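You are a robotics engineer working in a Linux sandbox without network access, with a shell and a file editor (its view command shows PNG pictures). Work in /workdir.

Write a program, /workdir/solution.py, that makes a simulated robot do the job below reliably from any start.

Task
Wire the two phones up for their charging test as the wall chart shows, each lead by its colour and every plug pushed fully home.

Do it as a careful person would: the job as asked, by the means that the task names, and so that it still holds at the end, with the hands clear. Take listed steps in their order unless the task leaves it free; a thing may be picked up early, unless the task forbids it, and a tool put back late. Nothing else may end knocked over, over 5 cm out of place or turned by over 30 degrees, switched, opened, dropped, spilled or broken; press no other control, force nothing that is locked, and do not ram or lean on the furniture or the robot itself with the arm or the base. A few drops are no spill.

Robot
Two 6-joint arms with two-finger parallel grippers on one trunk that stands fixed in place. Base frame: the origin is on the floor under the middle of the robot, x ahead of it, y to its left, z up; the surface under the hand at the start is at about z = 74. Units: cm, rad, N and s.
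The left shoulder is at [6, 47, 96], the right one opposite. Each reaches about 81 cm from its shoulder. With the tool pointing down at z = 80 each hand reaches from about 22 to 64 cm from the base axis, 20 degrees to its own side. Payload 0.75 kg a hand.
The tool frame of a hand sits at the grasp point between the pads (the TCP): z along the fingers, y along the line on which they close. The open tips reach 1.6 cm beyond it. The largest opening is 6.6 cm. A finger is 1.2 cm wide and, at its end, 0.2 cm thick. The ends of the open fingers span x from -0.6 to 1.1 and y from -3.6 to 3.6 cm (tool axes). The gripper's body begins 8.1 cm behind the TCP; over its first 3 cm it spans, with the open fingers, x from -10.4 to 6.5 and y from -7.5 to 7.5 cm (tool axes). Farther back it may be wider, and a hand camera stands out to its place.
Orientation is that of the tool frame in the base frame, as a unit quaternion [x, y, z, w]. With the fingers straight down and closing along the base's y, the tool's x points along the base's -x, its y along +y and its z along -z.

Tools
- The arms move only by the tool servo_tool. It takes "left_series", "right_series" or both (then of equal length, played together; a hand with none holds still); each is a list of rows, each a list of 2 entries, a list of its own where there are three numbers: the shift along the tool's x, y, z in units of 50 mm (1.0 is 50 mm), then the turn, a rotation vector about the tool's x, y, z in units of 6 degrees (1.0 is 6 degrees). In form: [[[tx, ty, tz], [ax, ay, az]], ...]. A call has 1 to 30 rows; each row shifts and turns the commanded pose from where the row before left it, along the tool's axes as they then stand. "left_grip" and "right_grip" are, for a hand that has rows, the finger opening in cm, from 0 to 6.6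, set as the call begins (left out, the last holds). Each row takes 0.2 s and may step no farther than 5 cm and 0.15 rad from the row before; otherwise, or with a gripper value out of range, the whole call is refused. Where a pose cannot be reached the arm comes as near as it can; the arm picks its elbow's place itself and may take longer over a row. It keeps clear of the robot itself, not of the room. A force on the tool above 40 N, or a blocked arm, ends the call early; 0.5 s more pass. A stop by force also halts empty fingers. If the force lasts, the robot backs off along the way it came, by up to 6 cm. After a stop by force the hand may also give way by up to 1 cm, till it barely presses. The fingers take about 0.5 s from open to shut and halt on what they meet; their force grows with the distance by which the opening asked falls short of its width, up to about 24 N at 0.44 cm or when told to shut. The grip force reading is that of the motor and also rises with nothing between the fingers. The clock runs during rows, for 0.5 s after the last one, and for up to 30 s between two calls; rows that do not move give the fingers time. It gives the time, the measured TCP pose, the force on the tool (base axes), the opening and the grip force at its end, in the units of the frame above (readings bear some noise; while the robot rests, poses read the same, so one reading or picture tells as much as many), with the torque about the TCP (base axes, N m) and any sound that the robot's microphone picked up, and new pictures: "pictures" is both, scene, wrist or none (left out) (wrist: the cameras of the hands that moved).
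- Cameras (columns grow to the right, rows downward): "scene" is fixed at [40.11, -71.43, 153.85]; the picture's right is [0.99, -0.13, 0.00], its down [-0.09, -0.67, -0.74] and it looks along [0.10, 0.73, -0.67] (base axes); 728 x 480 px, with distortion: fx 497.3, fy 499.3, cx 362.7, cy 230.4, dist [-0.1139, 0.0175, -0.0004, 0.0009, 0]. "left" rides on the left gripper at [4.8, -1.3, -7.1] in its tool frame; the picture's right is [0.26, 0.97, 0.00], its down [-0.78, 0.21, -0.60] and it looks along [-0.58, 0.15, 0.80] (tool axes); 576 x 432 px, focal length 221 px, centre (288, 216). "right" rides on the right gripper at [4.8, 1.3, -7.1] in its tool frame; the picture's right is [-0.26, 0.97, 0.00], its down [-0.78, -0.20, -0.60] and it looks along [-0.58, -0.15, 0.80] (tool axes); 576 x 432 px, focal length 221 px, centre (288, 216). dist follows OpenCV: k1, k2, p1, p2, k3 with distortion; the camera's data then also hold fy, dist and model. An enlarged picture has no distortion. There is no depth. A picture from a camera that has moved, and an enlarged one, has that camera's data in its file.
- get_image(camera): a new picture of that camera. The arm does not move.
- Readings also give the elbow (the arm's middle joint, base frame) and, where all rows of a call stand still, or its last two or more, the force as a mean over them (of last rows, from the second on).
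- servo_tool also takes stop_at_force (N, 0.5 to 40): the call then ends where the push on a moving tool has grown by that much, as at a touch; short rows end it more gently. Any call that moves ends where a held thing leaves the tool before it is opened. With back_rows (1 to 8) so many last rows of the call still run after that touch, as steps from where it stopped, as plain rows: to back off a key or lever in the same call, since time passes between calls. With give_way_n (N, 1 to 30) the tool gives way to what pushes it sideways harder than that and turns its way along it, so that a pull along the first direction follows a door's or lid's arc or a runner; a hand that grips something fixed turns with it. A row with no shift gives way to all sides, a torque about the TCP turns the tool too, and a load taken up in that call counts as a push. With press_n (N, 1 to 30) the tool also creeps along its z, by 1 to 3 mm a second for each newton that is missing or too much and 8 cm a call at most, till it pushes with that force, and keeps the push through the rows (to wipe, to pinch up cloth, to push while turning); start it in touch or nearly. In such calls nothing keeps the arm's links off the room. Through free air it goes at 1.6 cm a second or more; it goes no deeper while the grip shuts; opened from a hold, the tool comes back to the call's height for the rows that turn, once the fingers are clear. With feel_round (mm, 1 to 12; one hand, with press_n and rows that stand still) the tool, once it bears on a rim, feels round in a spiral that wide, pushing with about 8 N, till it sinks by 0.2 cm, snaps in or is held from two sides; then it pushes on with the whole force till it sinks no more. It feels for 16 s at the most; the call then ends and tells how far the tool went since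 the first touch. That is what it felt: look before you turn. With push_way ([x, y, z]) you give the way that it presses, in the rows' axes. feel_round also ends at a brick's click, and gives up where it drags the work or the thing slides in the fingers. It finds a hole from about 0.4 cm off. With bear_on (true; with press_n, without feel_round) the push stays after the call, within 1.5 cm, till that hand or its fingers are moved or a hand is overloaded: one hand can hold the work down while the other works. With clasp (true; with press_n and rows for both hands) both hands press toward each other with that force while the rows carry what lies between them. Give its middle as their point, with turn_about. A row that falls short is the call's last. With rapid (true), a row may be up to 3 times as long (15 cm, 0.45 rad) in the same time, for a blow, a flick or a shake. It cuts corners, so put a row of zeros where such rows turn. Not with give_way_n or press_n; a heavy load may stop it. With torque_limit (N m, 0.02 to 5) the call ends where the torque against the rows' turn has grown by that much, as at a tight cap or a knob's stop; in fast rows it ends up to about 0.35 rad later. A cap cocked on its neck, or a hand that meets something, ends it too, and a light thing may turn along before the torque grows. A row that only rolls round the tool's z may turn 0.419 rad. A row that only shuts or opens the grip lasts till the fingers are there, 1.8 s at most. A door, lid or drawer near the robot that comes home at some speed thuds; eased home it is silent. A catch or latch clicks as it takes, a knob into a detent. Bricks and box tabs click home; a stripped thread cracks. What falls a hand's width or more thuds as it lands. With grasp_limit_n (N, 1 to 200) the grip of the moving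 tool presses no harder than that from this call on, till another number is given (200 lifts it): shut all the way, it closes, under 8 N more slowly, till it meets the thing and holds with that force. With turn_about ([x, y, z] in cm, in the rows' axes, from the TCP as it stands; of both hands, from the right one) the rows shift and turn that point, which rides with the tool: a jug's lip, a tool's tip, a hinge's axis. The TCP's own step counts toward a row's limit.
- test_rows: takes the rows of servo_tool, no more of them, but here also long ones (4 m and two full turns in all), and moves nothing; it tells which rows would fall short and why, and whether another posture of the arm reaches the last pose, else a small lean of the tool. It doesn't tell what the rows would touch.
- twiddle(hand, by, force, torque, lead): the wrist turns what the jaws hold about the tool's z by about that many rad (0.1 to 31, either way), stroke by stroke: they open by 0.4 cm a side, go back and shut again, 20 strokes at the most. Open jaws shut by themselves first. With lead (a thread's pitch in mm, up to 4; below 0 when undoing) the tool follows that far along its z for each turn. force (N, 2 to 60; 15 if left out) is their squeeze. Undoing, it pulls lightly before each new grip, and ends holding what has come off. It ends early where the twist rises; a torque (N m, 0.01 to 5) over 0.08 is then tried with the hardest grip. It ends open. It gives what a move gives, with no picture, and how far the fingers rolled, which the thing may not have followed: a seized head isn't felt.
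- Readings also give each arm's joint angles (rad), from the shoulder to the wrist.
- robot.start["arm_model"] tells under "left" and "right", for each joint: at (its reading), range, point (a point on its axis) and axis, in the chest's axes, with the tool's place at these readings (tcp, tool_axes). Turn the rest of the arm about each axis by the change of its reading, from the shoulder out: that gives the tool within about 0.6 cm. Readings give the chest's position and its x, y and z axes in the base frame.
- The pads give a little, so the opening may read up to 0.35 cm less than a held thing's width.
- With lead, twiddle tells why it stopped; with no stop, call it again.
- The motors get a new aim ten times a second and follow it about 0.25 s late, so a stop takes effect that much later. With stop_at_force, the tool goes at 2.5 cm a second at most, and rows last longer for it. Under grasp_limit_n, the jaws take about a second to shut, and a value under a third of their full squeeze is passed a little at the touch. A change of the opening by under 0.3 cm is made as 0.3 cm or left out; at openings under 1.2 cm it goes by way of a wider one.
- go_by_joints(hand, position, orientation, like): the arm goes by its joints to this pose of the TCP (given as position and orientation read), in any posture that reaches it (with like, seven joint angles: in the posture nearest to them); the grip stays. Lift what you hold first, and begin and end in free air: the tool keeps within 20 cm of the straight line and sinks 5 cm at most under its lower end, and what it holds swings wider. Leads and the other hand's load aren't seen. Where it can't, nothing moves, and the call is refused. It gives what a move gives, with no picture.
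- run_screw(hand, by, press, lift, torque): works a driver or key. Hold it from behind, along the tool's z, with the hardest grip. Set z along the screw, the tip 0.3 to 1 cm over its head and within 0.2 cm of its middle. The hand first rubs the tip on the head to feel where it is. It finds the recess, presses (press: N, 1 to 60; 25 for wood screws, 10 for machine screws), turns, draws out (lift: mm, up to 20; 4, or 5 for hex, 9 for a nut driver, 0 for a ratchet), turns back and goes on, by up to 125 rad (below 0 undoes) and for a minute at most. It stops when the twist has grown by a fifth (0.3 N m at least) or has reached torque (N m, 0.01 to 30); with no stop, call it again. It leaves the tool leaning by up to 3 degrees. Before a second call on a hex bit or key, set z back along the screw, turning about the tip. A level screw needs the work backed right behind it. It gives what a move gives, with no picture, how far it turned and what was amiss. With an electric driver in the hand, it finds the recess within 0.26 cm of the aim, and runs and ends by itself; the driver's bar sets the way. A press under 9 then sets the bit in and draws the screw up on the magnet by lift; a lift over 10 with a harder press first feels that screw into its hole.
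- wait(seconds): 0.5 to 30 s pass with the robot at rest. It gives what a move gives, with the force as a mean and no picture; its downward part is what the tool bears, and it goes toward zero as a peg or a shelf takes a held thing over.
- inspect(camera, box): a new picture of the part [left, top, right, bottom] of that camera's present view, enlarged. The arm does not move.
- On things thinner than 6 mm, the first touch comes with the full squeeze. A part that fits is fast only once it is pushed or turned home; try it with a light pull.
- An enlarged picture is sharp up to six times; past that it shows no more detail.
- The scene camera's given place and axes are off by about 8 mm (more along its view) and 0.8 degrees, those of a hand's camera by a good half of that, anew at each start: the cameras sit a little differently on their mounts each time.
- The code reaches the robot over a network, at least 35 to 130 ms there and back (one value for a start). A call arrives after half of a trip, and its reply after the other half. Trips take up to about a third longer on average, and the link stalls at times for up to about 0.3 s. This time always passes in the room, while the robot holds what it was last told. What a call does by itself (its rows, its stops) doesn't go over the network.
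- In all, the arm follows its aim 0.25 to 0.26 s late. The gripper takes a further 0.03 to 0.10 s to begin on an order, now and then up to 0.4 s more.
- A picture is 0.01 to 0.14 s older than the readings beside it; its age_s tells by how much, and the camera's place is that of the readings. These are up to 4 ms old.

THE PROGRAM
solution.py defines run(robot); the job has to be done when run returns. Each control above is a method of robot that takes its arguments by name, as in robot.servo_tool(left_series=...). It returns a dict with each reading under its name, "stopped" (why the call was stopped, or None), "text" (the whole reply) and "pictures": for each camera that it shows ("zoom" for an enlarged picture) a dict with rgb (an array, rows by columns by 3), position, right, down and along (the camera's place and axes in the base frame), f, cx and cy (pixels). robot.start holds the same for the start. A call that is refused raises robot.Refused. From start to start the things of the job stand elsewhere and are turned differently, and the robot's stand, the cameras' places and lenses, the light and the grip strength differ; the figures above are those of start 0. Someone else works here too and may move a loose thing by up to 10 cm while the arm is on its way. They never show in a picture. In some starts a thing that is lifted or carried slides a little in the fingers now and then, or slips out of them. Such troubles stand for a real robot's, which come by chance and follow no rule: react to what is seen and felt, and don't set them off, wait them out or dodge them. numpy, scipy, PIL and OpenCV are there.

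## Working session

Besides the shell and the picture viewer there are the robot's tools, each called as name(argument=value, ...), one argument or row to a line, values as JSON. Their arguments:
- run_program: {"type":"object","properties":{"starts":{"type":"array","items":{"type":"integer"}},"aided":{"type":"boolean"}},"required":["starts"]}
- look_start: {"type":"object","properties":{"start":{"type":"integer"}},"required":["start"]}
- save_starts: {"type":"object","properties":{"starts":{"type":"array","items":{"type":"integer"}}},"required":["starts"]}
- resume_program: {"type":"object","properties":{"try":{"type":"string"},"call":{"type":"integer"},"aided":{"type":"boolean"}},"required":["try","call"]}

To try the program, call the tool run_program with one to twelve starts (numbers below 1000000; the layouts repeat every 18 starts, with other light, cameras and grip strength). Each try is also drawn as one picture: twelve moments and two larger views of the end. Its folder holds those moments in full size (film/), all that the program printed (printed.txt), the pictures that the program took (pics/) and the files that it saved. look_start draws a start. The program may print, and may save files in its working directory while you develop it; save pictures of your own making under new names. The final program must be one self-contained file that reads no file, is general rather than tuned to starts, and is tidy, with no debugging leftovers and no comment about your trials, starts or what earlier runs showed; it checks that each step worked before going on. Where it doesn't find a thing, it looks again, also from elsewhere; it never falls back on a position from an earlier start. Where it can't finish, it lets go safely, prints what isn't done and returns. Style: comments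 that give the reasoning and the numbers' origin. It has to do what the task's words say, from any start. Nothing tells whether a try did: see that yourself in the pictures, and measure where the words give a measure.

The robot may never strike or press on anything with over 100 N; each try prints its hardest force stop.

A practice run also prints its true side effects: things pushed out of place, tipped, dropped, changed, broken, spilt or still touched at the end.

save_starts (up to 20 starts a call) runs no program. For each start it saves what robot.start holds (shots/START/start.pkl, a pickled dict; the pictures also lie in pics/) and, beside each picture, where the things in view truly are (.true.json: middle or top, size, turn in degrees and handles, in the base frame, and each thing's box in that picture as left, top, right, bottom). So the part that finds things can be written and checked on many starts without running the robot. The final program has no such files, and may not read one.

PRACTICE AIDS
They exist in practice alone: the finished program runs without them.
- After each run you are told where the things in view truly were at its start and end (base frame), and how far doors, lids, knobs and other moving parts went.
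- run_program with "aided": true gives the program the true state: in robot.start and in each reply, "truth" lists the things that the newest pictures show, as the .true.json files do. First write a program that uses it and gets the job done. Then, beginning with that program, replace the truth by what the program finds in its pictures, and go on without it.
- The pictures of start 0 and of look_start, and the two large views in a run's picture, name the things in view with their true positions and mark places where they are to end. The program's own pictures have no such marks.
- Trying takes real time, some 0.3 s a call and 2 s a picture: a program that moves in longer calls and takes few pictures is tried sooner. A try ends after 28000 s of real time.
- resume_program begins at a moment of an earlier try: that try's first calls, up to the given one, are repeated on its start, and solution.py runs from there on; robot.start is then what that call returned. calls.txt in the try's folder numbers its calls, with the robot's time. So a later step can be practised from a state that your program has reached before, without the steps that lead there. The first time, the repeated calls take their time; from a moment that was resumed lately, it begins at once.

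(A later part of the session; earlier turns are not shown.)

View /workdir/view/a.png

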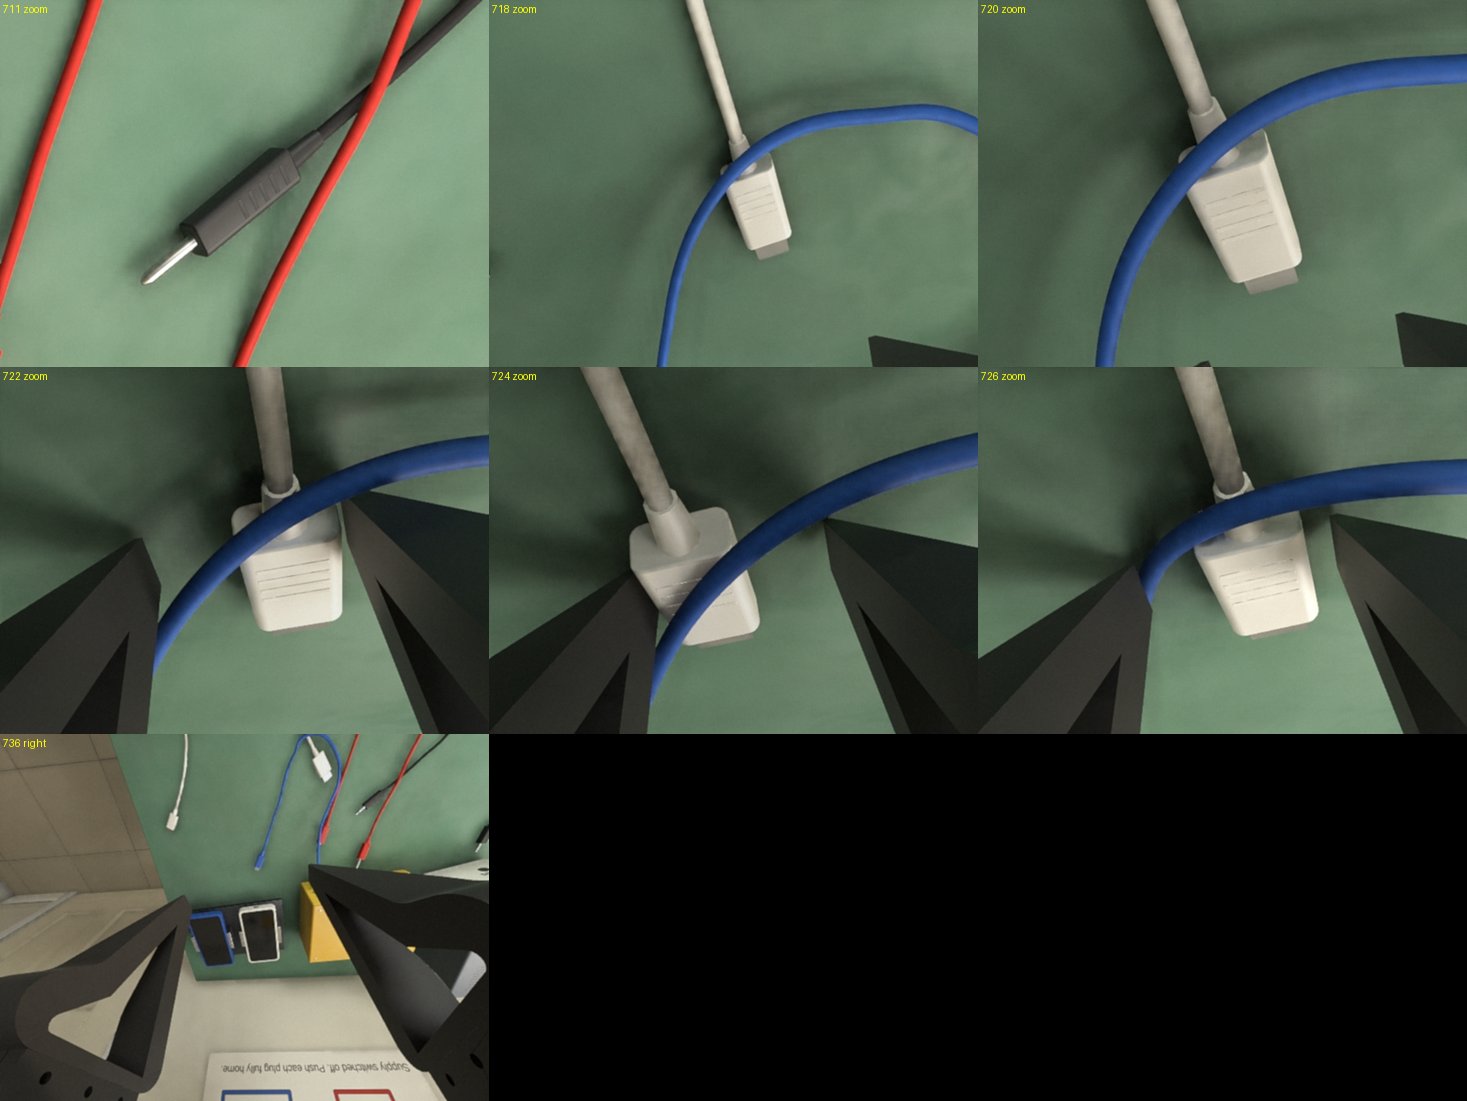

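```bash
cd /workdir && wc -l src/*.py && cat src/10_geom.py src/20_view.py
```

```text
   89 src/10_geom.py
  232 src/20_view.py
  178 src/30_shapes.py
  146 src/35_finding.py
  265 src/40_arm.py
  585 src/50_hand.py
  152 src/55_overview.py
  256 src/60_job.py
 1903 total
import cv2
import numpy as np
from scipy.ndimage import gaussian_filter1d
from scipy.spatial import ConvexHull
from scipy.spatial.transform import Rotation

# ---------------------------------------------------------------------------
# Poses: 4 x 4 matrices, lengths in cm.
# ---------------------------------------------------------------------------


def pose(position=(0, 0, 0), axes=None):
    matrix = np.eye(4)
    matrix[:3, 3] = position
    if axes is not None:
        matrix[:3, :3] = axes
    return matrix


def shift(x=0.0, y=0.0, z=0.0):
    return pose((x, y, z))


def turn(axis, degrees):
    return pose(axes=Rotation.from_euler(axis, degrees, degrees=True).as_matrix())


def inverse(matrix):
    axes = matrix[:3, :3].T
    return pose(-axes @ matrix[:3, 3], axes)


def carry(matrix, points):
    return np.asarray(points, float) @ matrix[:3, :3].T + matrix[:3, 3]


def carry_all(matrices, points):
    """A list of points as each of many poses carries it."""
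    return points @ np.swapaxes(matrices[..., :3, :3], -1, -2) + matrices[..., None, :3, 3]


def twist(matrix):
    """A small pose as six numbers: its shift and its rotation vector."""
    return np.r_[matrix[:3, 3], Rotation.from_matrix(matrix[:3, :3]).as_rotvec()]


def untwist(six):
    return pose(six[:3], Rotation.from_rotvec(six[3:]).as_matrix())


def heading(matrix):
    """Direction of a frame's x axis seen from above, in degrees."""
    return float(np.degrees(np.arctan2(matrix[1, 0], matrix[0, 0])))


def upright(x, y, z, degrees):
    return shift(x, y, z) @ turn("z", degrees)


def turned(where, step, count, axis="z", about=(0, 0, 0)):
    """A pose, and then the same turned about one of its axes by up to `count` steps (degrees) to either side."""
    return [where @ pose(about) @ turn(axis, k * step) @ pose(np.negative(about))
            for k in sorted(range(-count, count + 1), key=abs)]


def nearest(points, others):
    """For each point, how far off the nearest of the others is, seen from above."""
    return np.linalg.norm(points[..., None, :2] - others[:, :2], axis=-1).min(-1)


def hand_axes(pitch):
    """Tool axes with the fingers pointing along +x, `pitch` degrees downward."""
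    return turn("y", 90.0 + pitch)


def unit(vectors):
    return vectors / (np.linalg.norm(vectors, axis=-1, keepdims=True) + 1e-12)


def spots(xs, ys, zs):
    """All points with one of these x, one of these y and one of these z."""
    return np.stack(np.meshgrid(xs, ys, zs), -1).reshape(-1, 3).astype(float)


def spread(cm, degrees):
    """Standard deviations of a pose along and about its own axes."""
    return np.r_[np.broadcast_to(cm, 3), np.radians(np.broadcast_to(degrees, 3))]


# ---------------------------------------------------------------------------
# Pictures, and fitting a known shape to their edges.
# ---------------------------------------------------------------------------

# Weights on (r, g, b) whose sum is higher inside an outline than outside it.
DARKER = (-0.33, -0.34, -0.33)
BRIGHTER = (0.33, 0.34, 0.33)
LESS_GREEN = (0.0, -1.0, 0.0)
MORE_RED = (1.0, 0.0, 0.0)
REDDER = (0.8, -0.8, 0.0)
BLUER = (-0.7, -0.2, 0.9)
MORE_BLUE = (0.0, 0.0, 1.0)


class View:
    """A picture from a hand camera, with the poses of camera and tool."""

    def __init__(self, picture, tool, mount, opening):
        self.rgb = np.asarray(picture["rgb"], np.float32)
        self.f = picture["f"]
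        # The given centre counts from the picture's corner, arrays from a pixel's middle.
        self.centre = np.array([picture["cx"], picture["cy"]]) - 0.5
        self.size = np.array(self.rgb.shape[1::-1])
        self.tool = tool
        self.camera = tool @ mount
        self.eye = self.camera[:3, 3]
        self.opening = opening

    def pixels(self, points):
        local = (np.asarray(points, float) - self.eye) @ self.camera[:3, :3]
        return self.centre + self.f * local[..., :2] / np.maximum(local[..., 2:], 0.1)

    def rays(self, pixels):
        flat = (np.asarray(pixels, float) - self.centre) / self.f
        return np.concatenate([flat, np.ones_like(flat[..., :1])], -1) @ self.camera[:3, :3].T

    def inside(self, pixels, margin=3):
        return np.all((pixels > margin) & (pixels < self.size - 1 - margin), axis=-1)

    def behind(self, points, solid, where, margin=0.0):
        """Which points does a convex solid (its face planes, posed at `where`) hide?"""
        back = inverse(where)
        start = solid[:, :3] @ carry(back, self.eye) + solid[:, 3] - margin
        slope = carry(back, points) @ solid[:, :3].T + solid[:, 3] - margin - start
        with np.errstate(divide="ignore", invalid="ignore"):
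            crossing = -start / slope
        enter = np.where(slope < 0, crossing, 0.0).max(-1)
        leave = np.where(slope > 0, crossing, 1.0).min(-1)
        return enter < np.minimum(leave, 1.0)

    def behind_fingers(self, points, margin=0.08):
        hidden = np.zeros(len(points), bool)
        for side in (-1, 1):
            where = self.tool @ shift(y=side * self.opening / 2)
            for solid in FINGER_SOLIDS[side]:
                hidden |= self.behind(points, solid, where, margin)
        return hidden

    def over_fingers(self, points, margin=0.08):
        """Which points show in the picture where a finger is, before it or behind it?"""
        return self.behind_fingers(self.eye + 40.0 * unit(points - self.eye), margin)


class Outline:
    """Points on a thing's edges, in its own frame.

    Each has the edge's direction (the inside lies to its left, as the camera
    sees it), colour weights that tell inside from outside, and a part name.
    """

    def __init__(self, points, tangents, weights, part):
        self.points = np.asarray(points, float).reshape(-1, 3)
        self.tangents = np.broadcast_to(tangents, self.points.shape)
        self.weights = np.broadcast_to(weights, self.points.shape)
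        self.parts = np.broadcast_to(part, len(self.points))

    def __add__(self, other):
        return Outline(*(np.concatenate([a, b]) for a, b in zip(self.columns(), other.columns())))

    def __getitem__(self, chosen):
        return Outline(*(column[chosen] for column in self.columns()))

    def columns(self):
        return self.points, self.tangents, self.weights, self.parts


def line(start, end, count, weights, part, span=(0.06, 0.94)):
    start, end = np.array(start, float), np.array(end, float)
    along = np.linspace(*span, count)[:, None]
    return Outline(start + along * (end - start), unit(end - start), weights, part)


def rectangle(y, z, width, height, counts, weights, part):
    """A rectangle about (y, z) on a front, which is the plane x = 0 seen from -x."""
    corners = [(0, y + a * width / 2, z + b * height / 2) for a, b in ((1, -1), (-1, -1), (-1, 1), (1, 1))]
    sides = [line(corners[k], corners[(k + 1) % 4], counts[k % 2], weights, part, (0.12, 0.88))
             for k in range(4)]
    return sum(sides[1:], sides[0])


def circle(y, z, radius, count, weights, part):
    angle = np.arange(count) * 2 * np.pi / count
    zero = np.zeros(count)
    return Outline(np.c_[zero, y - radius * np.cos(angle), z + radius * np.sin(angle)],
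                   np.c_[zero, np.sin(angle), np.cos(angle)], weights, part)


def normals_in(view, points, tangents):
    """Pixels of edge points, and the direction in the picture that leads outside."""
    pixels = view.pixels(points)
    along = unit(view.pixels(points + 0.01 * tangents) - pixels)
    return pixels, np.stack([-along[..., 1], along[..., 0]], -1)


def sample(image, pixels):
    """Values of an image at a 2-D array of pixel places."""
    return cv2.remap(image, np.asarray(pixels, np.float32), None, cv2.INTER_LINEAR,
                     borderMode=cv2.BORDER_REPLICATE)


def find_edges(view, pixels, normals, weights, reach, any_colour=False):
    """Along each normal, the offset of the likeliest edge, and whether there is one.

    With `any_colour`, a step of any other kind than the expected one also counts, though less.
    """
    offsets = np.arange(-reach - 3, reach + 3.01, 0.5)
    across = pixels[:, None] + offsets[None, :, None] * normals[:, None]
    sideways = normals[:, None, ::-1] * (1, -1)
    profile = sum(sample(view.rgb, across + k * sideways) for k in (-1.5, -0.5, 0.5, 1.5)) / 4
    slopes = gaussian_filter1d(profile, 2.2, axis=1, order=1, mode="nearest")
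    slope = np.einsum("nsk,nk->ns", slopes, weights)
    if any_colour:
        slope = np.minimum(slope, -0.6 * np.linalg.norm(slopes, axis=2))
    # Scaled so that a sharp step gives its height as a share of the local brightness.
    level = gaussian_filter1d(profile.max(2), 5, axis=1, mode="nearest").mean(1, keepdims=True)
    step = -6.5 * slope / (level + 15)
    peak = np.zeros(step.shape, bool)
    peak[:, 4:-4] = (step[:, 4:-4] >= step[:, 3:-5]) & (step[:, 4:-4] > step[:, 5:-3])
    peak &= step > 0.09
    merit = np.where(peak, np.sqrt(np.abs(step)) * np.exp(-0.5 * (offsets / reach) ** 2), 0)
    best = np.clip(merit.argmax(1), 1, len(offsets) - 2)
    before, top, after = (step[np.arange(len(best)), best + k] for k in (-1, 0, 1))
    fraction = np.clip(0.5 * (before - after) / (before - 2 * top + after - 1e-9), -1, 1)
    return offsets[best] + 0.5 * fraction, merit.max(1) > 0


class Fit:
    """A fitted pose, with the count and the share of the edge points that agree with it."""

    def __init__(self, where, agree):
        self.pose = where
        self.count = int(agree.sum())
        self.share = self.count / max(1, len(agree))


def slide_outline(view, outline_of, guesses, reach, step, depths=(0,), any_colour=False):
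    """The pose near one of the `guesses` whose outline best meets the picture's edges, by trying all.

    Each is shifted across the line of sight by up to `reach` in steps of
    `step`, and along it by each of `depths` (all cm). The likeliest guess comes first.
    """
    steps = np.arange(-round(reach / step), round(reach / step) + 1) * step
    best, found, image = -np.inf, guesses[0], None
    for rank, guess in enumerate(guesses):
        outline = outline_of(view, guess)
        outline = outline[view.inside(view.pixels(carry(guess, outline.points)), -60)]
        if len(outline.points) < 5:
            continue
        outline = outline[::1 + len(outline.points) // 100]
        points = carry(guess, outline.points)
        if image is None:
            sight = points.mean(0) - view.eye
            right = unit(np.cross(sight, (0.01, 0, 1)))
            shifts = spots(steps, steps, depths) @ np.array([right, np.cross(unit(sight), right), unit(sight)])
            width = max(1.5, step * view.f / np.linalg.norm(sight))
            image = cv2.GaussianBlur(view.rgb, (0, 0), width / 2)
        normals = normals_in(view, points, outline.tangents @ guess[:3, :3].T)[1]
        pixels = view.pixels(points + shifts[:, None])
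        inner, outer = sample(image, pixels - width * normals), sample(image, pixels + width * normals)
        contrast = np.sum((inner - outer) * outline.weights, 2)
        if any_colour:
            contrast = np.maximum(contrast, 0.6 * np.linalg.norm(inner - outer, axis=2))
        contrast /= np.maximum(inner, outer).max(2) + 15
        score = np.mean(np.clip(contrast, -0.25, 0.25) * view.inside(pixels), axis=1)
        # Where the picture leaves it open, as along parallel edges, the first guess should stand.
        score -= 0.007 * np.linalg.norm(shifts, axis=1) / reach + 0.001 * rank
        if score.max() > best:
            best, found = score.max(), pose(shifts[score.argmax()]) @ guess
    return found


def fit_outline(view, outline_of, guess, deviation, reach, any_colour=False):
    """Move a thing from `guess` till its outline lies on the picture's edges.

    outline_of(view, pose) gives the edge points that can be seen. `deviation`
    says how well the guess is trusted; `reach` (cm) is how far from the
    outline edges are sought at first. It then shrinks to about two pixels.
    """
    where = guess
    for stage in (1.0, 0.6, 0.35, 0.2, 0.1, 0.0):
        outline = outline_of(view, where)
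        outline = outline[view.inside(view.pixels(carry(where, outline.points)))]
        if not len(outline.points):
            return Fit(guess, np.array([], bool))
        points = carry(where, outline.points)
        pixels, normals = normals_in(view, points, outline.tangents @ where[:3, :3].T)
        span = max(2.5, stage * reach * view.f / np.median(np.linalg.norm(points - view.eye, axis=1)))
        offsets, found = find_edges(view, pixels, normals, outline.weights, span, any_colour)
        targets = pixels + offsets[:, None] * normals
        for _ in range(4):
            misses = np.sum((targets - view.pixels(carry(where, outline.points))) * normals, 1)
            rates = miss_rates(view, where, outline.points, normals)
            # Cauchy weights drop stray edges. Neighbouring points err alike,
            # so each counts as if it were good to a pixel or so only.
            scale = max(0.6, span / 4)
            trust = found / (1 + (misses / scale) ** 2) / (2 * scale) ** 2
            information = np.diag(deviation ** -2.0) + (rates.T * trust) @ rates
            pull = rates.T @ (trust * misses) - twist(inverse(guess) @ where) / deviation ** 2
            where = where @ untwist(np.linalg.solve(information, pull))
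    return Fit(where, found & (np.abs(misses) < 1.2))


def miss_rates(view, where, points, normals):
    """How fast each point moves along its normal (px) as the thing shifts and turns."""
    local = inverse(view.camera) @ where
    seen = carry(local, points)
    depth = np.maximum(seen[:, 2:], 0.1)
    gradient = np.c_[normals, -np.sum(normals * seen[:, :2], 1, keepdims=True) / depth] * view.f / depth
    gradient = gradient @ local[:3, :3]
    return np.c_[gradient, np.cross(points, gradient)]
```

```bash
cd /workdir && cat src/30_shapes.py src/35_finding.py
```

```text
# ---------------------------------------------------------------------------
# The shapes of the fingers, plugs and devices. The sizes were measured by
# fitting these same shapes to enlarged pictures from several sides.
# ---------------------------------------------------------------------------

TABLE = 74.0

# A finger in tool axes, y counted outward from the pad. Its end is an edge
# along x; from there it widens and leans outward up to a round knuckle.
FINGER_NEAR, FINGER_FAR = (0.78, 0.0, 1.6), (-0.19, -0.01, 1.59)
FINGER_OUTER, FINGER_BACK, FINGER_SIDE = (0.78, 0.23, 1.6), (-2.66, 0.69, -5.21), (1.82, 2.43, -3.51)
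FINGER_BLADE = [FINGER_NEAR, FINGER_FAR, FINGER_OUTER, (-0.19, 0.23, 1.59), FINGER_BACK, FINGER_SIDE,
                (2.12, 0.65, -3.41), (-2.66, 2.6, -5.21)]
FINGER_KNUCKLE = [(x, y, z) for y in (0.78, 2.55) for x, z in
                  [(-2.7, -8.0), (-2.7, -5.3), *((1.6 + 1.23 * np.sin(angle), 1.23 * np.cos(angle) - 5.17)
                                                 for angle in np.linspace(0, np.pi, 9))]]


def hull(corners):
    """The face planes of a convex solid."""
    return np.unique(ConvexHull(corners).equations.round(6), axis=0)


FINGER_SOLIDS = {side: [hull(np.multiply(corners, (1, side, 1))) for corners in (FINGER_BLADE, FINGER_KNUCKLE)]
                 for side in (-1, 1)}


def finger_outline(opening):
    """The straight edges of both fingers near their ends, in tool axes."""
    pieces = []
    for side in (-1, 1):
        for start, end, count, span in ((FINGER_OUTER, FINGER_SIDE, 14, (0.04, 0.6)),
                                        (FINGER_FAR, FINGER_NEAR, 6, (0.2, 0.8)),
                                        (FINGER_BACK, FINGER_FAR, 18, (0.35, 0.96))):
            start, end = (np.multiply(np.add(p, (0, opening / 2, 0)), (1, side, 1)) for p in (start, end))
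            piece = line(start, end, count, DARKER, "finger", span)
            piece.tangents = piece.tangents * -side
            pieces.append(piece)
    return sum(pieces[1:], pieces[0])


def rounded_section(x, width, height, radius):
    angles = (np.repeat(np.arange(4), 4) + np.tile(np.linspace(0, 1, 4), 4)) * np.pi / 2
    corners = np.repeat([(1, 1), (-1, 1), (-1, -1), (1, -1)], 4, axis=0)
    middle = corners * (width / 2 - radius, height / 2 - radius)
    return np.c_[np.full(16, x), middle + radius * np.c_[np.cos(angles), np.sin(angles)]]


class PlugShape:
    """A plug: a rounded body, a metal tip before it and a sleeve on the cord behind.

    Its frame lies in the middle of the shoulder, which meets the device when
    the plug is home; x points to the tip and y along the body's width.
    """

    SLEEVE = 0.9
    BEVEL = 0.04

    def __init__(self, name, length, width, height, radius, tip, tip_width, tip_height):
        self.name, self.length, self.width, self.height, self.tip = name, length, width, height, tip
        self.round = tip_width == tip_height
        edge = self.BEVEL
        body = [rounded_section(x, width - 2 * less, height - 2 * less, radius - less)
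                for x, less in ((0, edge), (-edge, 0), (edge - length, 0), (-length, edge))]
        metal = [rounded_section(x, tip_width - less, tip_height - less,
                                 0.499 * (tip_width - less) if self.round else 0.01)
                 for x, less in ((0, 0), (tip - 0.2, 0), (tip, 0.45 * tip_height))]
        sleeve = [rounded_section(x, size, size, 0.499 * size)
                  for x, size in ((-length, 0.73), (-length - self.SLEEVE, 0.53))]
        self.corners = {"body": np.vstack(body), "tip": np.vstack(metal), "sleeve": np.vstack(sleeve)}
        self.solids = {part: hull(corners) for part, corners in self.corners.items()}
        # Between the top and the back. It is bevelled, and so it serves to find the plug but not to measure it.
        flat = width / 2 - radius
        self.rim = line((-length, -flat, height / 2), (-length, flat, height / 2), 14, 0.0, "rim")
        self.box = spots((-length - self.SLEEVE, tip), (-width / 2, width / 2), (-height / 2, height / 2))

    def outline(self, view, where, weights):
        """The silhouette of body and sleeve. The metal mirrors its surroundings and is left out."""
        pieces = []
        for part in ("body", "sleeve"):
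            corners = self.corners[part]
            pixels = view.pixels(carry(where, corners))
            ring = cv2.convexHull(pixels.astype(np.float32), returnPoints=False)[::-1, 0]
            if len(ring) < 3:
                continue
            # Points evenly spaced round the silhouette, as the picture shows it.
            ring = np.r_[ring, ring[0]]
            run = np.r_[0, np.cumsum(np.linalg.norm(np.diff(pixels[ring], axis=0), axis=1) + 1e-6)]
            places = np.linspace(0, run[-1], 90 if part == "body" else 36, endpoint=False)
            index = np.searchsorted(run, places, side="right") - 1
            start, end = corners[ring[index]], corners[ring[index + 1]]
            points = start + ((places - run[index]) / np.diff(run)[index])[:, None] * (end - start)
            far = view.eye + 200.0 * unit(carry(where, points) - view.eye)
            other = self.solids["sleeve" if part == "body" else "body"]
            keep = ~view.behind(far, other, where, 0.03) & ~view.behind(far, self.cord(), where)
            keep &= ~view.behind(carry(where, points), self.solids["tip"], where, -0.02)
            names = np.where(points[:, 0] > -0.1, "shoulder", part)
            pieces.append(Outline(points, unit(end - start), weights, names)[keep])
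        return sum(pieces, Outline([], (1, 0, 0), weights, "body"))

    def cord(self):
        """Face planes of the first centimetre of cord, 0.4 cm thick, behind the sleeve."""
        back = self.length + self.SLEEVE
        return np.array([(1, 0, 0, back), (-1, 0, 0, -back - 1.0), (0, 1, 0, -0.21), (0, -1, 0, -0.21),
                         (0, 0, 1, -0.21), (0, 0, -1, -0.21)], float)


BANANA = PlugShape("banana", 2.8, 1.1, 1.1, 0.23, 1.6, 0.4, 0.4)
WIDE = PlugShape("wide USB", 2.7, 1.7, 0.96, 0.21, 0.9, 1.2, 0.45)
SMALL = PlugShape("small USB", 2.4, 1.3, 0.81, 0.18, 0.65, 0.84, 0.27)

PLUG_WEIGHTS = {"black": LESS_GREEN, "red": REDDER, "blue": BLUER, "white": MORE_BLUE}

# A device's frame lies on the table under the middle of its front, with x
# pointing into the device and z up. Sockets are given as (y, z) on the front.
SOCKETS = {
    "supply": {"MINUS": (3.0, 4.0), "PLUS": (-3.0, 4.0)},
    "meter": {"MINUS": (7.6, 4.0), "PLUS": (3.04, 4.0), "OUT A": (-2.85, 4.0), "OUT B": (-7.6, 4.0)},
    "holder": {"white phone": (5.5, 4.0), "blue phone": (-5.5, 4.0)},
}


# Depth, half width and height of each device.
DEVICE_SIZES = {"supply": (19.6, 6.3, 15.0), "meter": (14.0, 10.0, 9.6), "holder": (15.2, 11.0, 4.7)}


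def box_solid(low, high):
    return np.c_[np.vstack([np.eye(3), -np.eye(3)]), np.r_[np.negative(high), low]]


DEVICE_BOXES = {name: [box_solid((0, -half, 0), (depth, half, height))]
                for name, (depth, half, height) in DEVICE_SIZES.items()}
# The supply's two knobs stand out above its sockets, and must not be touched.
DEVICE_BOXES["supply"] += [box_solid((-1.3, y - 0.9, 6.4), (0, y + 0.9, 8.2)) for y in (-3, 3)]


def banana_socket(y, z, name):
    return circle(y, z, 0.75, 24, LESS_GREEN, name) + circle(y, z, 0.24, 8, DARKER, name)


def meter_outline():
    outline = line((0.1, 10, 0.55), (0.1, -10, 0.55), 30, MORE_RED, "case")
    for name, (y, z) in SOCKETS["meter"].items():
        outline += (rectangle(y, z, 1.33, 0.57, (8, 4), DARKER, name) if name.startswith("OUT")
                    else banana_socket(y, z, name))
    for y in (4.3, -4.3):
        outline += rectangle(y, 7.34, 7.6, 1.82, (12, 4), DARKER, "display")
    return outline


def supply_outline():
    corners = [(0, 6.1, 14.8), (0, 6.1, 0.6), (0, -6.1, 0.6), (0, -6.1, 14.8)]
    outline = rectangle(0, 9.8, 10.0, 2.0, (12, 4), DARKER, "display")
    outline += rectangle(0, 12.32, 10.0, 2.2, (12, 4), DARKER, "display")
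    for start, end in zip(corners, corners[1:]):
        outline += line(start, end, 20, BRIGHTER, "case")
    for name, (y, z) in SOCKETS["supply"].items():
        outline += banana_socket(y, z, name)
    return outline


def holder_outline():
    # The base is taken at the shine on its top edge: its foot is lost in its shadow.
    outline = line((0.63, 10.9, 1.32), (0.63, -10.9, 1.32), 30, BRIGHTER, "case")
    outline += line((3.4, 10.9, 1.37), (0.7, 10.9, 1.37), 6, LESS_GREEN, "case")
    outline += line((0.7, -10.9, 1.37), (3.4, -10.9, 1.37), 6, LESS_GREEN, "case")
    for (name, (y, z)), weights in zip(SOCKETS["holder"].items(), (BRIGHTER, BLUER)):
        outline += rectangle(y, z, 0.96, 0.36, (8, 4), DARKER, name)
        outline += line((0, y + 2.6, 3.41), (0, y - 2.6, 3.41), 14, weights, "case")
        screen = [(0.43, y + 3.34, 4.71), (0.43, y - 3.34, 4.71), (14.75, y - 3.34, 4.71), (14.75, y + 3.34, 4.71)]
        for k, count in enumerate((14, 14, 8, 14)):
            outline += line(screen[k], screen[(k + 1) % 4], count, np.negative(weights), "display", (0.1, 0.9))
    return outline


DEVICE_OUTLINES = {"meter": meter_outline(), "supply": supply_outline(), "holder": holder_outline()}



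# ---------------------------------------------------------------------------
# Finding things roughly, by their colours.
# ---------------------------------------------------------------------------


def ramp(values, zero, one):
    return np.clip((values - zero) / (one - zero), 0, 1).astype(np.float32)


def colour_maps(view):
    """How surely each pixel has each colour, from 0 to 1.

    Colours are taken relative to the green mat, which cancels the camera's
    cast and exposure. In logs of r / g and b / g, greys lie 0.25 and 0.15
    above the mat; white is 0.5 lighter than it and black 0.6 darker.
    """
    logs = np.log(cv2.GaussianBlur(view.rgb, (0, 0), 0.6) + 4.0)
    redness, blueness, light = logs[..., 0] - logs[..., 1], logs[..., 2] - logs[..., 1], logs[..., 1]
    mat = (redness < -0.03) & (blueness < 0.0) & (redness + blueness < -0.25) & (light > np.log(40))
    if mat.sum() > 200:
        redness, blueness, light = (plane - np.median(plane[mat]) for plane in (redness, blueness, light))
        # Sunlight falls on parts of the mat, so lightness is taken against the mat close by.
        light = light - cv2.blur(light * mat, (41, 41)) / (cv2.blur(mat.astype(np.float32), (41, 41)) + 0.2)
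    red = ramp(redness, 0.55, 0.9) * ramp(blueness, -0.5, -0.2)
    blue = ramp(blueness - 0.5 * redness, 0.25, 0.6) * ramp(light, -1.3, -0.9)
    yellow = ramp(blueness, -0.3, -0.6) * ramp(redness, 0.15, 0.3)
    plain = (1 - red) * (1 - blue) * (1 - yellow)
    grey = plain * ramp(redness + blueness, 0.12, 0.26)
    return {"red": red, "blue": blue, "yellow": yellow, "mat": plain - grey,
            "white": grey * ramp(light, -0.2, 0.05), "black": grey * ramp(light, -0.1, -0.35)}


def open_view(view):
    """1 where the picture is not taken up by the fingers, else 0."""
    columns, rows = np.meshgrid(*(np.arange(1.5, size, 4) for size in view.size))
    points = view.eye + 40.0 * unit(view.rays(np.c_[columns.ravel(), rows.ravel()]))
    free = ~view.behind_fingers(points, 0.1).reshape(rows.shape)
    return cv2.resize(free.astype(np.float32), tuple(int(size) for size in view.size))


# Places on and before each device, with the colour that shows there.
DEVICE_COLOURS = {
    "meter": [("yellow", spots(0, np.linspace(-9, 9, 8), (1.3, 2.5))),
              ("yellow", spots((0.5, 6, 12), (-9, 0, 9), 9.6)),
              ("black", spots(0, (-7, -4.3, -1.5, 1.5, 4.3, 7), 7.34)),
              ("mat", spots((-2.5, -1), np.linspace(-11, 11, 8), 0))],
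    "supply": [("white", spots(0, (-5.2, 0, 5.2), (1.4, 2.6, 4.5, 7.3))),
               ("black", spots(0, (-4.2, -1.4, 1.4, 4.2), (9.8, 12.3))),
               ("red", spots(0, (-3.5, -2.5), (3.7, 4.3))),
               ("mat", spots((-2.5, -1), np.linspace(-7, 7, 6), 0))],
    "holder": [("white", spots(0, (2.5, 3.5, 4.5, 6.5, 7.5, 8.5), (3.8, 4.4))),
               ("blue", spots(0, (-2.5, -3.5, -4.5, -6.5, -7.5, -8.5), (3.8, 4.4))),
               ("black", spots((2.5, 5), (-7.5, -5.5, -3.5, 3.5, 5.5, 7.5), 4.7)),
               ("mat", spots((-2.5, -1), np.linspace(-10, 10, 6), 0))],
}


def rough_device(view, name):
    """The device's likeliest place on the bench, trying all to a centimetre and 5 degrees."""
    colours, free = colour_maps(view), open_view(view)
    places = spots(np.arange(36, 72.0), np.arange(-52, 52.0), TABLE)[:, None]
    best, found = -1.0, None
    for degrees in range(-40, 41, 5):
        score = 0.0
        for colour, points in DEVICE_COLOURS[name]:
            pixels = view.pixels(places + carry(turn("z", degrees), points))
            # A hidden spot speaks neither for nor against.
            seen = sample(free, pixels) * view.inside(pixels, 0)
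            score = score + np.mean(seen * sample(colours[colour], pixels) + 0.25 * (1 - seen), axis=1)
        if score.max() > best:
            best, found = score.max(), upright(*places[score.argmax(), 0], degrees)
    return found


def plug_stencil(degrees, cell):
    """Weights that answer to a plug seen from above: body and cord, and nothing round its nose."""
    steps = np.arange(-24, 25) * cell
    x, y = np.meshgrid(steps, steps, indexing="ij")
    along, across, _ = np.moveaxis(carry(turn("z", -degrees), np.dstack([x, y, 0 * x])), -1, 0)
    across = np.abs(across)
    parts = ((0.75, (np.abs(along) < 1.15) & (across < 0.52)),
             (0.25, (along < -1.5) & (along > -3.2) & (across < 0.2)),
             (-0.35, (along > 2.0) & (along < 3.4) & (across < 0.9)),
             (-0.35, (np.abs(along) < 1.5) & (across > 1.4) & (across < 1.9)),
             (-0.3, (along < -2.2) & (along > -3.2) & (across > 0.7) & (across < 1.3)))
    return sum(weight * part / part.sum() for weight, part in parts).astype(np.float32)


class Plan:
    """A whole picture's colours, redrawn as a plan of the bench."""

    CELL = 0.15

    def __init__(self, view):
        self.view = view
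        self.points = np.stack(np.meshgrid(np.arange(16, 68, self.CELL), np.arange(-58, 58, self.CELL),
                                           [TABLE + 0.5], indexing="ij"), -1)[:, :, 0]
        pixels = view.pixels(self.points)
        seen = sample(open_view(view), pixels) * view.inside(pixels, 0)
        self.colours = {name: (sample(plane, pixels) * seen).astype(np.float32)
                        for name, plane in colour_maps(view).items()}

    def plugs(self, colour, solids):
        """Poses (of the body's middle) where a loose plug of that colour may lie, likeliest first.

        `solids` are (face planes, pose) of known things: what shows there is no loose plug.
        """
        headings = np.arange(-180, 180, 10)
        answers = np.array([cv2.filter2D(self.colours[colour], -1, plug_stencil(degrees, self.CELL))
                            for degrees in headings])
        score = answers.max(0) * ramp(cv2.blur(self.colours["mat"], (35, 35)), 0.15, 0.45)
        peaks = (score >= cv2.dilate(score, np.ones((13, 13)))) & (score > (0.5 if colour == "black" else 0.62))
        found = []
        for i, j in sorted(np.argwhere(peaks), key=lambda peak: -score[tuple(peak)]):
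            if not any(self.view.behind(self.points[i, j][None], solid, where)[0] for solid, where in solids):
                found.append(upright(*self.points[i, j], headings[answers[:, i, j].argmax()]))
        return found

    def room(self, points):
        """For each point, how far (cm) the mat is seen to be bare all round it."""
        bare = (cv2.blur(self.colours["mat"], (3, 3)) > 0.6).astype(np.uint8)
        cells = (points[None, :, 1::-1] - self.points[0, 0, 1::-1]) / self.CELL
        return sample(cv2.distanceTransform(bare, cv2.DIST_L2, 5), cells)[0] * self.CELL



def crowded(view, shape, where):
    """Does another cord lie where the fingers would come down beside this plug, or on it?"""
    asides = np.linspace(0.25, 0.95, 5) + shape.width / 2
    points = carry(where, spots(np.linspace(-0.4 - shape.length, -0.2, 16), np.r_[asides, -asides], 0))
    points = points[~view.behind(points, shape.solids["body"], where, 0.15) & ~view.behind_fingers(points)]
    bare = sample(colour_maps(view)["mat"], view.pixels(points)[None]) > 0.4 if len(points) else True
    return np.mean(bare) < 0.95 or overlaid(view, shape, where)


def overlaid(view, shape, where):
    """Does a cord lie across the plug? Its top is of one colour; light and shade vary that by 0.2 (logs) at most."""
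    points = carry(where, spots(np.linspace(0.25 - shape.length, -0.3, 12), np.linspace(-0.3, 0.3, 7) * shape.width,
                                shape.height / 2))
    points = points[~view.behind_fingers(points, 0.05) & ~view.behind(points, shape.solids["sleeve"], where, 0.05)]
    if len(points) < 20:
        return False
    logs = np.log(sample(cv2.GaussianBlur(view.rgb, (0, 0), 2), view.pixels(points)[None])[0] + 12)
    logs -= np.median(logs, axis=0)
    return np.percentile(np.abs(logs - 0.6 * logs.mean(1, keepdims=True)).max(1), 85) > 0.36
```

```bash
cd /workdir && cat src/40_arm.py
```

```text
# ---------------------------------------------------------------------------
# The arms.
# ---------------------------------------------------------------------------

JOINTS = [0, 1, 3, 4, 5, 6]  # the third of the seven readings belongs to no joint
FULL_OPEN = 6.6
STILL = [[0.0, 0.0, 0.0], [0.0, 0.0, 0.0]]
# N m per rad: force readings against the joints' lag, with the tool held fast.
STIFFNESS = np.array([77.0, 210.0, 160.0, 50.0, 95.0, 12.0])
# Friction leaves a joint 5 to 15 mrad behind its command. A run-up of three
# times that is sure to take up the lag from one side.
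RUN_UP = np.array([0.02, 0.045, 0.045, 0.02, 0.025, 0.025])


def camera_pose(picture):
    axes = np.column_stack([picture["right"], picture["down"], picture["along"]])
    return pose(picture["position"], Rotation.from_matrix(axes).as_matrix())


class Chain:
    """An arm's kinematics, from robot.start["arm_model"]."""

    def __init__(self, start, side):
        model = start["arm_model"][side]
        chest = pose(start["chest position"], np.transpose(start["chest axes"]))
        self.at = np.array(model["at"])[JOINTS]
        self.limits = np.array(model["range"])[JOINTS]
        self.points = carry(chest, model["point"])[JOINTS]
        self.axes = unit(np.array(model["axis"])[JOINTS] @ chest[:3, :3].T)
        self.tool = chest @ pose(model["tcp"], Rotation.from_matrix(np.transpose(model["tool_axes"])).as_matrix())

    def forward(self, angles):
        """The tool's pose, and how it shifts and turns (base axes) with each joint."""
        turns = Rotation.from_rotvec(self.axes * (angles - self.at)[:, None]).as_matrix()
        moved, points, axes = np.eye(4), [], []
        for point, axis, matrix in zip(self.points, self.axes, turns):
            points.append(carry(moved, point))
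            axes.append(moved[:3, :3] @ axis)
            moved = moved @ pose(point - matrix @ point, matrix)
        tool = moved @ self.tool
        return tool, np.vstack([np.cross(axes, tool[:3, 3] - np.array(points)).T, np.transpose(axes)])

    def solve(self, target, angles):
        """Joint angles near `angles` that give the target, or None."""
        scale = np.array([1, 1, 1, 20, 20, 20.0])  # a radian counts like the hand's length
        for _ in range(40):
            tool, rates = self.forward(angles)
            miss = difference(tool, target) * scale
            if np.abs(miss).max() < 0.005:
                return angles
            rates = rates * scale[:, None]
            step = np.linalg.solve(rates.T @ rates + 0.02 * np.eye(6), rates.T @ miss)
            angles = angles + step * min(1.0, 0.3 / np.abs(step).max())
        return None

    def posture(self, target, near):
        """Joint angles for the target with the wrist bent as at the start, or None.

        The same pose can be had with the forearm spun half round and the
        wrist bent the other way. Keeping to one of the two, the wrist never
        has to pass through straight, where the arm cannot follow.
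        """
        angles = self.solve(target, near)
        if angles is None:
            return None
        if angles[4] < 0:
            angles = angles * (1, 1, 1, 1, -1, 1) + (0, 0, 0, np.pi, 0, np.pi)
        return self.solve(target, (angles + np.pi) % (2 * np.pi) - np.pi)

    def ease(self, angles):
        """1 well off the joints' limits, the stretched elbow and the straight wrist; 0 or less at them."""
        if angles is None:
            return 0.0
        room = np.minimum(angles - self.limits[:, 0], self.limits[:, 1] - angles).min()
        return min(1.0, (room - 0.05) / 0.25, (angles[2] - 0.3) / 0.5, (angles[4] - 0.1) / 0.3)

    def glide(self, start, end, step):
        """Poses between two postures: the TCP goes straight, and the wrist's joints turn evenly."""
        first, last = (self.forward(angles)[0][:3, 3] for angles in (start, end))
        count = int(np.ceil(max(np.linalg.norm(last - first) / step, np.abs(end - start).max() / 0.16)))
        freedom = np.array([1, 1, 1, 0.02, 0.02, 0])
        poses = []
        for share in np.arange(1, count) / max(count, 1):
            angles = start + share * (end - start)
            for _ in range(3):
                tool, rates = self.forward(angles)
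                rates = rates[:3] * freedom
                miss = first + share * (last - first) - tool[:3, 3]
                angles = angles + freedom * (rates.T @ np.linalg.solve(rates @ rates.T + np.eye(3), miss))
            poses.append(self.forward(angles)[0])
        return poses


def difference(start, end):
    """Shift and turn from one pose to another, in base axes."""
    return np.r_[end[:3, 3] - start[:3, 3], Rotation.from_matrix(end[:3, :3] @ start[:3, :3].T).as_rotvec()]


def displaced(start, six):
    return pose(start[:3, 3] + six[:3], Rotation.from_rotvec(six[3:]).as_matrix() @ start[:3, :3])


def route(start, targets, step):
    """Poses on the straight ways from target to target, at most `step` cm and 0.14 rad apart."""
    poses = [start]
    for target in targets:
        last, way = poses[-1], difference(poses[-1], target)
        count = int(np.ceil(max(np.linalg.norm(way[:3]) / step, np.linalg.norm(way[3:]) / 0.14, 1)))
        poses += [displaced(last, way * (k + 1) / count) for k in range(count)]
    return poses[1:]


class Setback(Exception):
    """A step did not work; the text says which."""


class Miss(Setback):
    """One try at a socket did not work; another can be made with the same grip."""


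class Arm:
    """One arm with its camera. `aim` is the commanded pose, `tool` the measured one."""

    def __init__(self, robot, side):
        self.robot, self.side = robot, side
        self.chain = Chain(robot.start, side)
        self.read(robot.start)
        self.aim = self.tool
        self.told_mount = inverse(self.tool) @ camera_pose(robot.start["pictures"][side])
        self.mount = self.told_mount
        self.mend = np.eye(4)  # what the readings are known to be off by, as long as the arm stays where it is
        self.twin = None  # the other arm
        self.sounds = []

    def read(self, reply):
        side = self.side
        self.tool = pose(reply[side + "_position"], Rotation.from_quat(reply[side + "_orientation"]).as_matrix())
        self.angles = np.array(reply[side + "_joint angles"])[JOINTS]
        self.load = np.r_[reply.get(side + "_mean force", reply[side + "_wrist_force"]), reply[side + "_torque"]]
        self.opening = reply[side + "_grip_width"]

    def play(self, poses, grip=None, rest=0):
        """Command these poses, and then `rest` rows that stand still. True if it ran to its end."""
        rows, last, self.mend = [], self.aim, np.eye(4)
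        for target in route(last, poses, 4.5):
            step = twist(inverse(last) @ target)
            rows.append([(step[:3] / 5.0).tolist(), (np.degrees(step[3:]) / 6.0).tolist()])
            last = target
        rows += [STILL] * rest
        options = {} if grip is None else {self.side + "_grip": float(grip)}
        for first in range(0, len(rows), 30):
            try:
                reply = self.robot.servo_tool(**{self.side + "_series": rows[first:first + 30]}, **options)
            except self.robot.Refused as refusal:
                raise Setback(f"a move was refused ({refusal})") from refusal
            self.read(reply)
            self.twin.read(reply)
            self.sounds += [text for text in reply["text"].splitlines() if text.startswith("heard")]
            if reply["stopped"] or "out of reach" in reply["text"]:
                # A stop makes both arms forget their aims.
                self.aim, self.twin.aim = self.tool, self.twin.tool
                return False
        self.aim = last
        # In free air the tool stays within 1.5 cm of its aim. If not, the reckoning of the aim has slipped.
        if np.linalg.norm(self.load[:3]) < 7:
            pulling = self.sprung(self.tool, -self.load)
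            if np.linalg.norm(difference(pulling, self.aim)[:3]) > 2.0:
                note(self, "RESYNC", difference(pulling, self.aim)[:3])  #dev
                self.aim = pulling
        return True

    def move(self, *targets, step=1.5, **options):
        """Short straight moves, `step` cm a row."""
        return self.play(route(self.aim, targets, step), **options)

    def travel(self, *targets, step=3.5, **options):
        """Long moves through free air, in which the hand may turn a lot."""
        poses, angles = [], self.chain.solve(self.aim, self.angles)
        for target in targets:
            goal = self.chain.posture(target, self.angles if angles is None else angles)
            if angles is None or goal is None:
                poses += route((poses or [self.aim])[-1], [target], step)
            else:
                poses += self.chain.glide(angles, goal, step) + [target]
            angles = goal
        return self.play(poses, **options)

    def joints_for(self, target):
        angles = self.chain.solve(target, self.angles)
        if angles is None:
            raise Setback("the place is out of reach")
        return angles

    def arrive(self, aim, way, distance):
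        """Come to `aim` along the direction `way`, from `distance` cm before it.

        Each joint comes briskly and always from the same side. Its lag is then
        the same each time, to a millimetre at the tool, and so an error that
        was seen after one arrival can be taken off the next aim. Joints that
        the way itself hardly turns get a run-up, which is over by halfway.
        """
        angles = self.joints_for(aim)
        travel = np.linalg.solve(self.chain.forward(angles)[1], np.r_[way * distance, 0, 0, 0])
        extra = np.sign(travel + 0.002) * np.maximum(RUN_UP - 0.6 * np.abs(travel), 0)
        poses = [self.chain.forward(angles - travel * left - extra * run_up)[0]
                 for left, run_up in ((1, 1), (1, 1), (0.8, 0.5), (0.6, 0.1), (0.4, 0), (0.2, 0))]
        return self.move(*poses, aim, step=2.5, rest=3)

    def sprung(self, aim, wrench):
        """The aim at which the soft joints press with `wrench` (N, N m) more than at `aim`.

        A plain step ahead would press mostly along the arm, not along the step.
        """
        angles = self.chain.solve(aim, self.angles)
        if angles is None:
            raise Setback("the place is out of reach")
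        torques = self.chain.forward(self.angles)[1].T @ (wrench * (0.01, 0.01, 0.01, 1, 1, 1))
        return self.chain.forward(angles + torques / STIFFNESS)[0]

    def wrench(self, point, force):
        """A force at a point, as force and torque about the TCP."""
        return np.r_[force, np.cross(point - self.tool[:3, 3], force) / 100.0]

    def relax(self):
        """Stop pressing, so that the hand does not spring when it comes free."""
        for _ in range(3):
            if np.linalg.norm(self.load[:3]) > 5:
                self.move(self.sprung(self.aim, self.load), rest=2)

    def view_of(self, picture):
        return View(picture, self.mend @ camera_pose(picture) @ inverse(self.told_mount), self.mount, self.opening)

    def picture(self):
        return self.robot.get_image(camera=self.side)["pictures"][self.side]

    def look_at(self, points, margin=0.0):
        """An enlarged picture that holds these points, and `margin` cm round them."""
        whole = self.robot.start["pictures"][self.side]
        view = View(whole, self.mend @ self.tool, self.mount, self.opening)
        points = np.reshape(points, (-1, 3))
        pixels = view.pixels(points)
        border = margin * view.f / np.linalg.norm(points - view.eye, axis=1).min()
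        zoom = np.clip(np.min(view.size / (np.ptp(pixels, axis=0) + 2 * border + 1)), 1.0, 6.0)
        if zoom < 1.1:
            return self.view_of(self.picture())
        half = np.ceil(view.size[0] / zoom / 8) * np.array([4, 3])
        middle = np.round(np.clip((pixels.min(0) + pixels.max(0)) / 2, half, view.size - half))
        box = [int(value) for value in np.r_[middle - half, middle + half]]
        return self.view_of(self.robot.inspect(camera=self.side, box=box)["pictures"]["zoom"])

    def calibrate(self, picture):
        """Find where the camera truly sits, from the fingers in its picture."""
        view = View(picture, np.eye(4), self.told_mount, self.opening)
        outline = finger_outline(self.opening)
        # The mount is off by some millimetres: try shifts of up to 1.3 cm, then fit.
        steps = np.arange(-1.3, 1.31, 0.1)
        shifts = np.stack(np.meshgrid(steps, steps, steps[::2]), -1).reshape(-1, 1, 3)
        pixels, normals = normals_in(view, outline.points + shifts, outline.tangents)
        level = np.log(cv2.GaussianBlur(view.rgb.mean(2), (0, 0), 1.5) + 10)
        contrast = sample(level, pixels + 2.5 * normals) - sample(level, pixels - 2.5 * normals)
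        best = pose(shifts[np.clip(contrast, -0.5, 0.5).sum(1).argmax(), 0])
        fit = fit_outline(view, lambda *_: outline, best, spread(0.5, 0.35), 0.25)
        self.mount = inverse(fit.pose) @ self.told_mount
```

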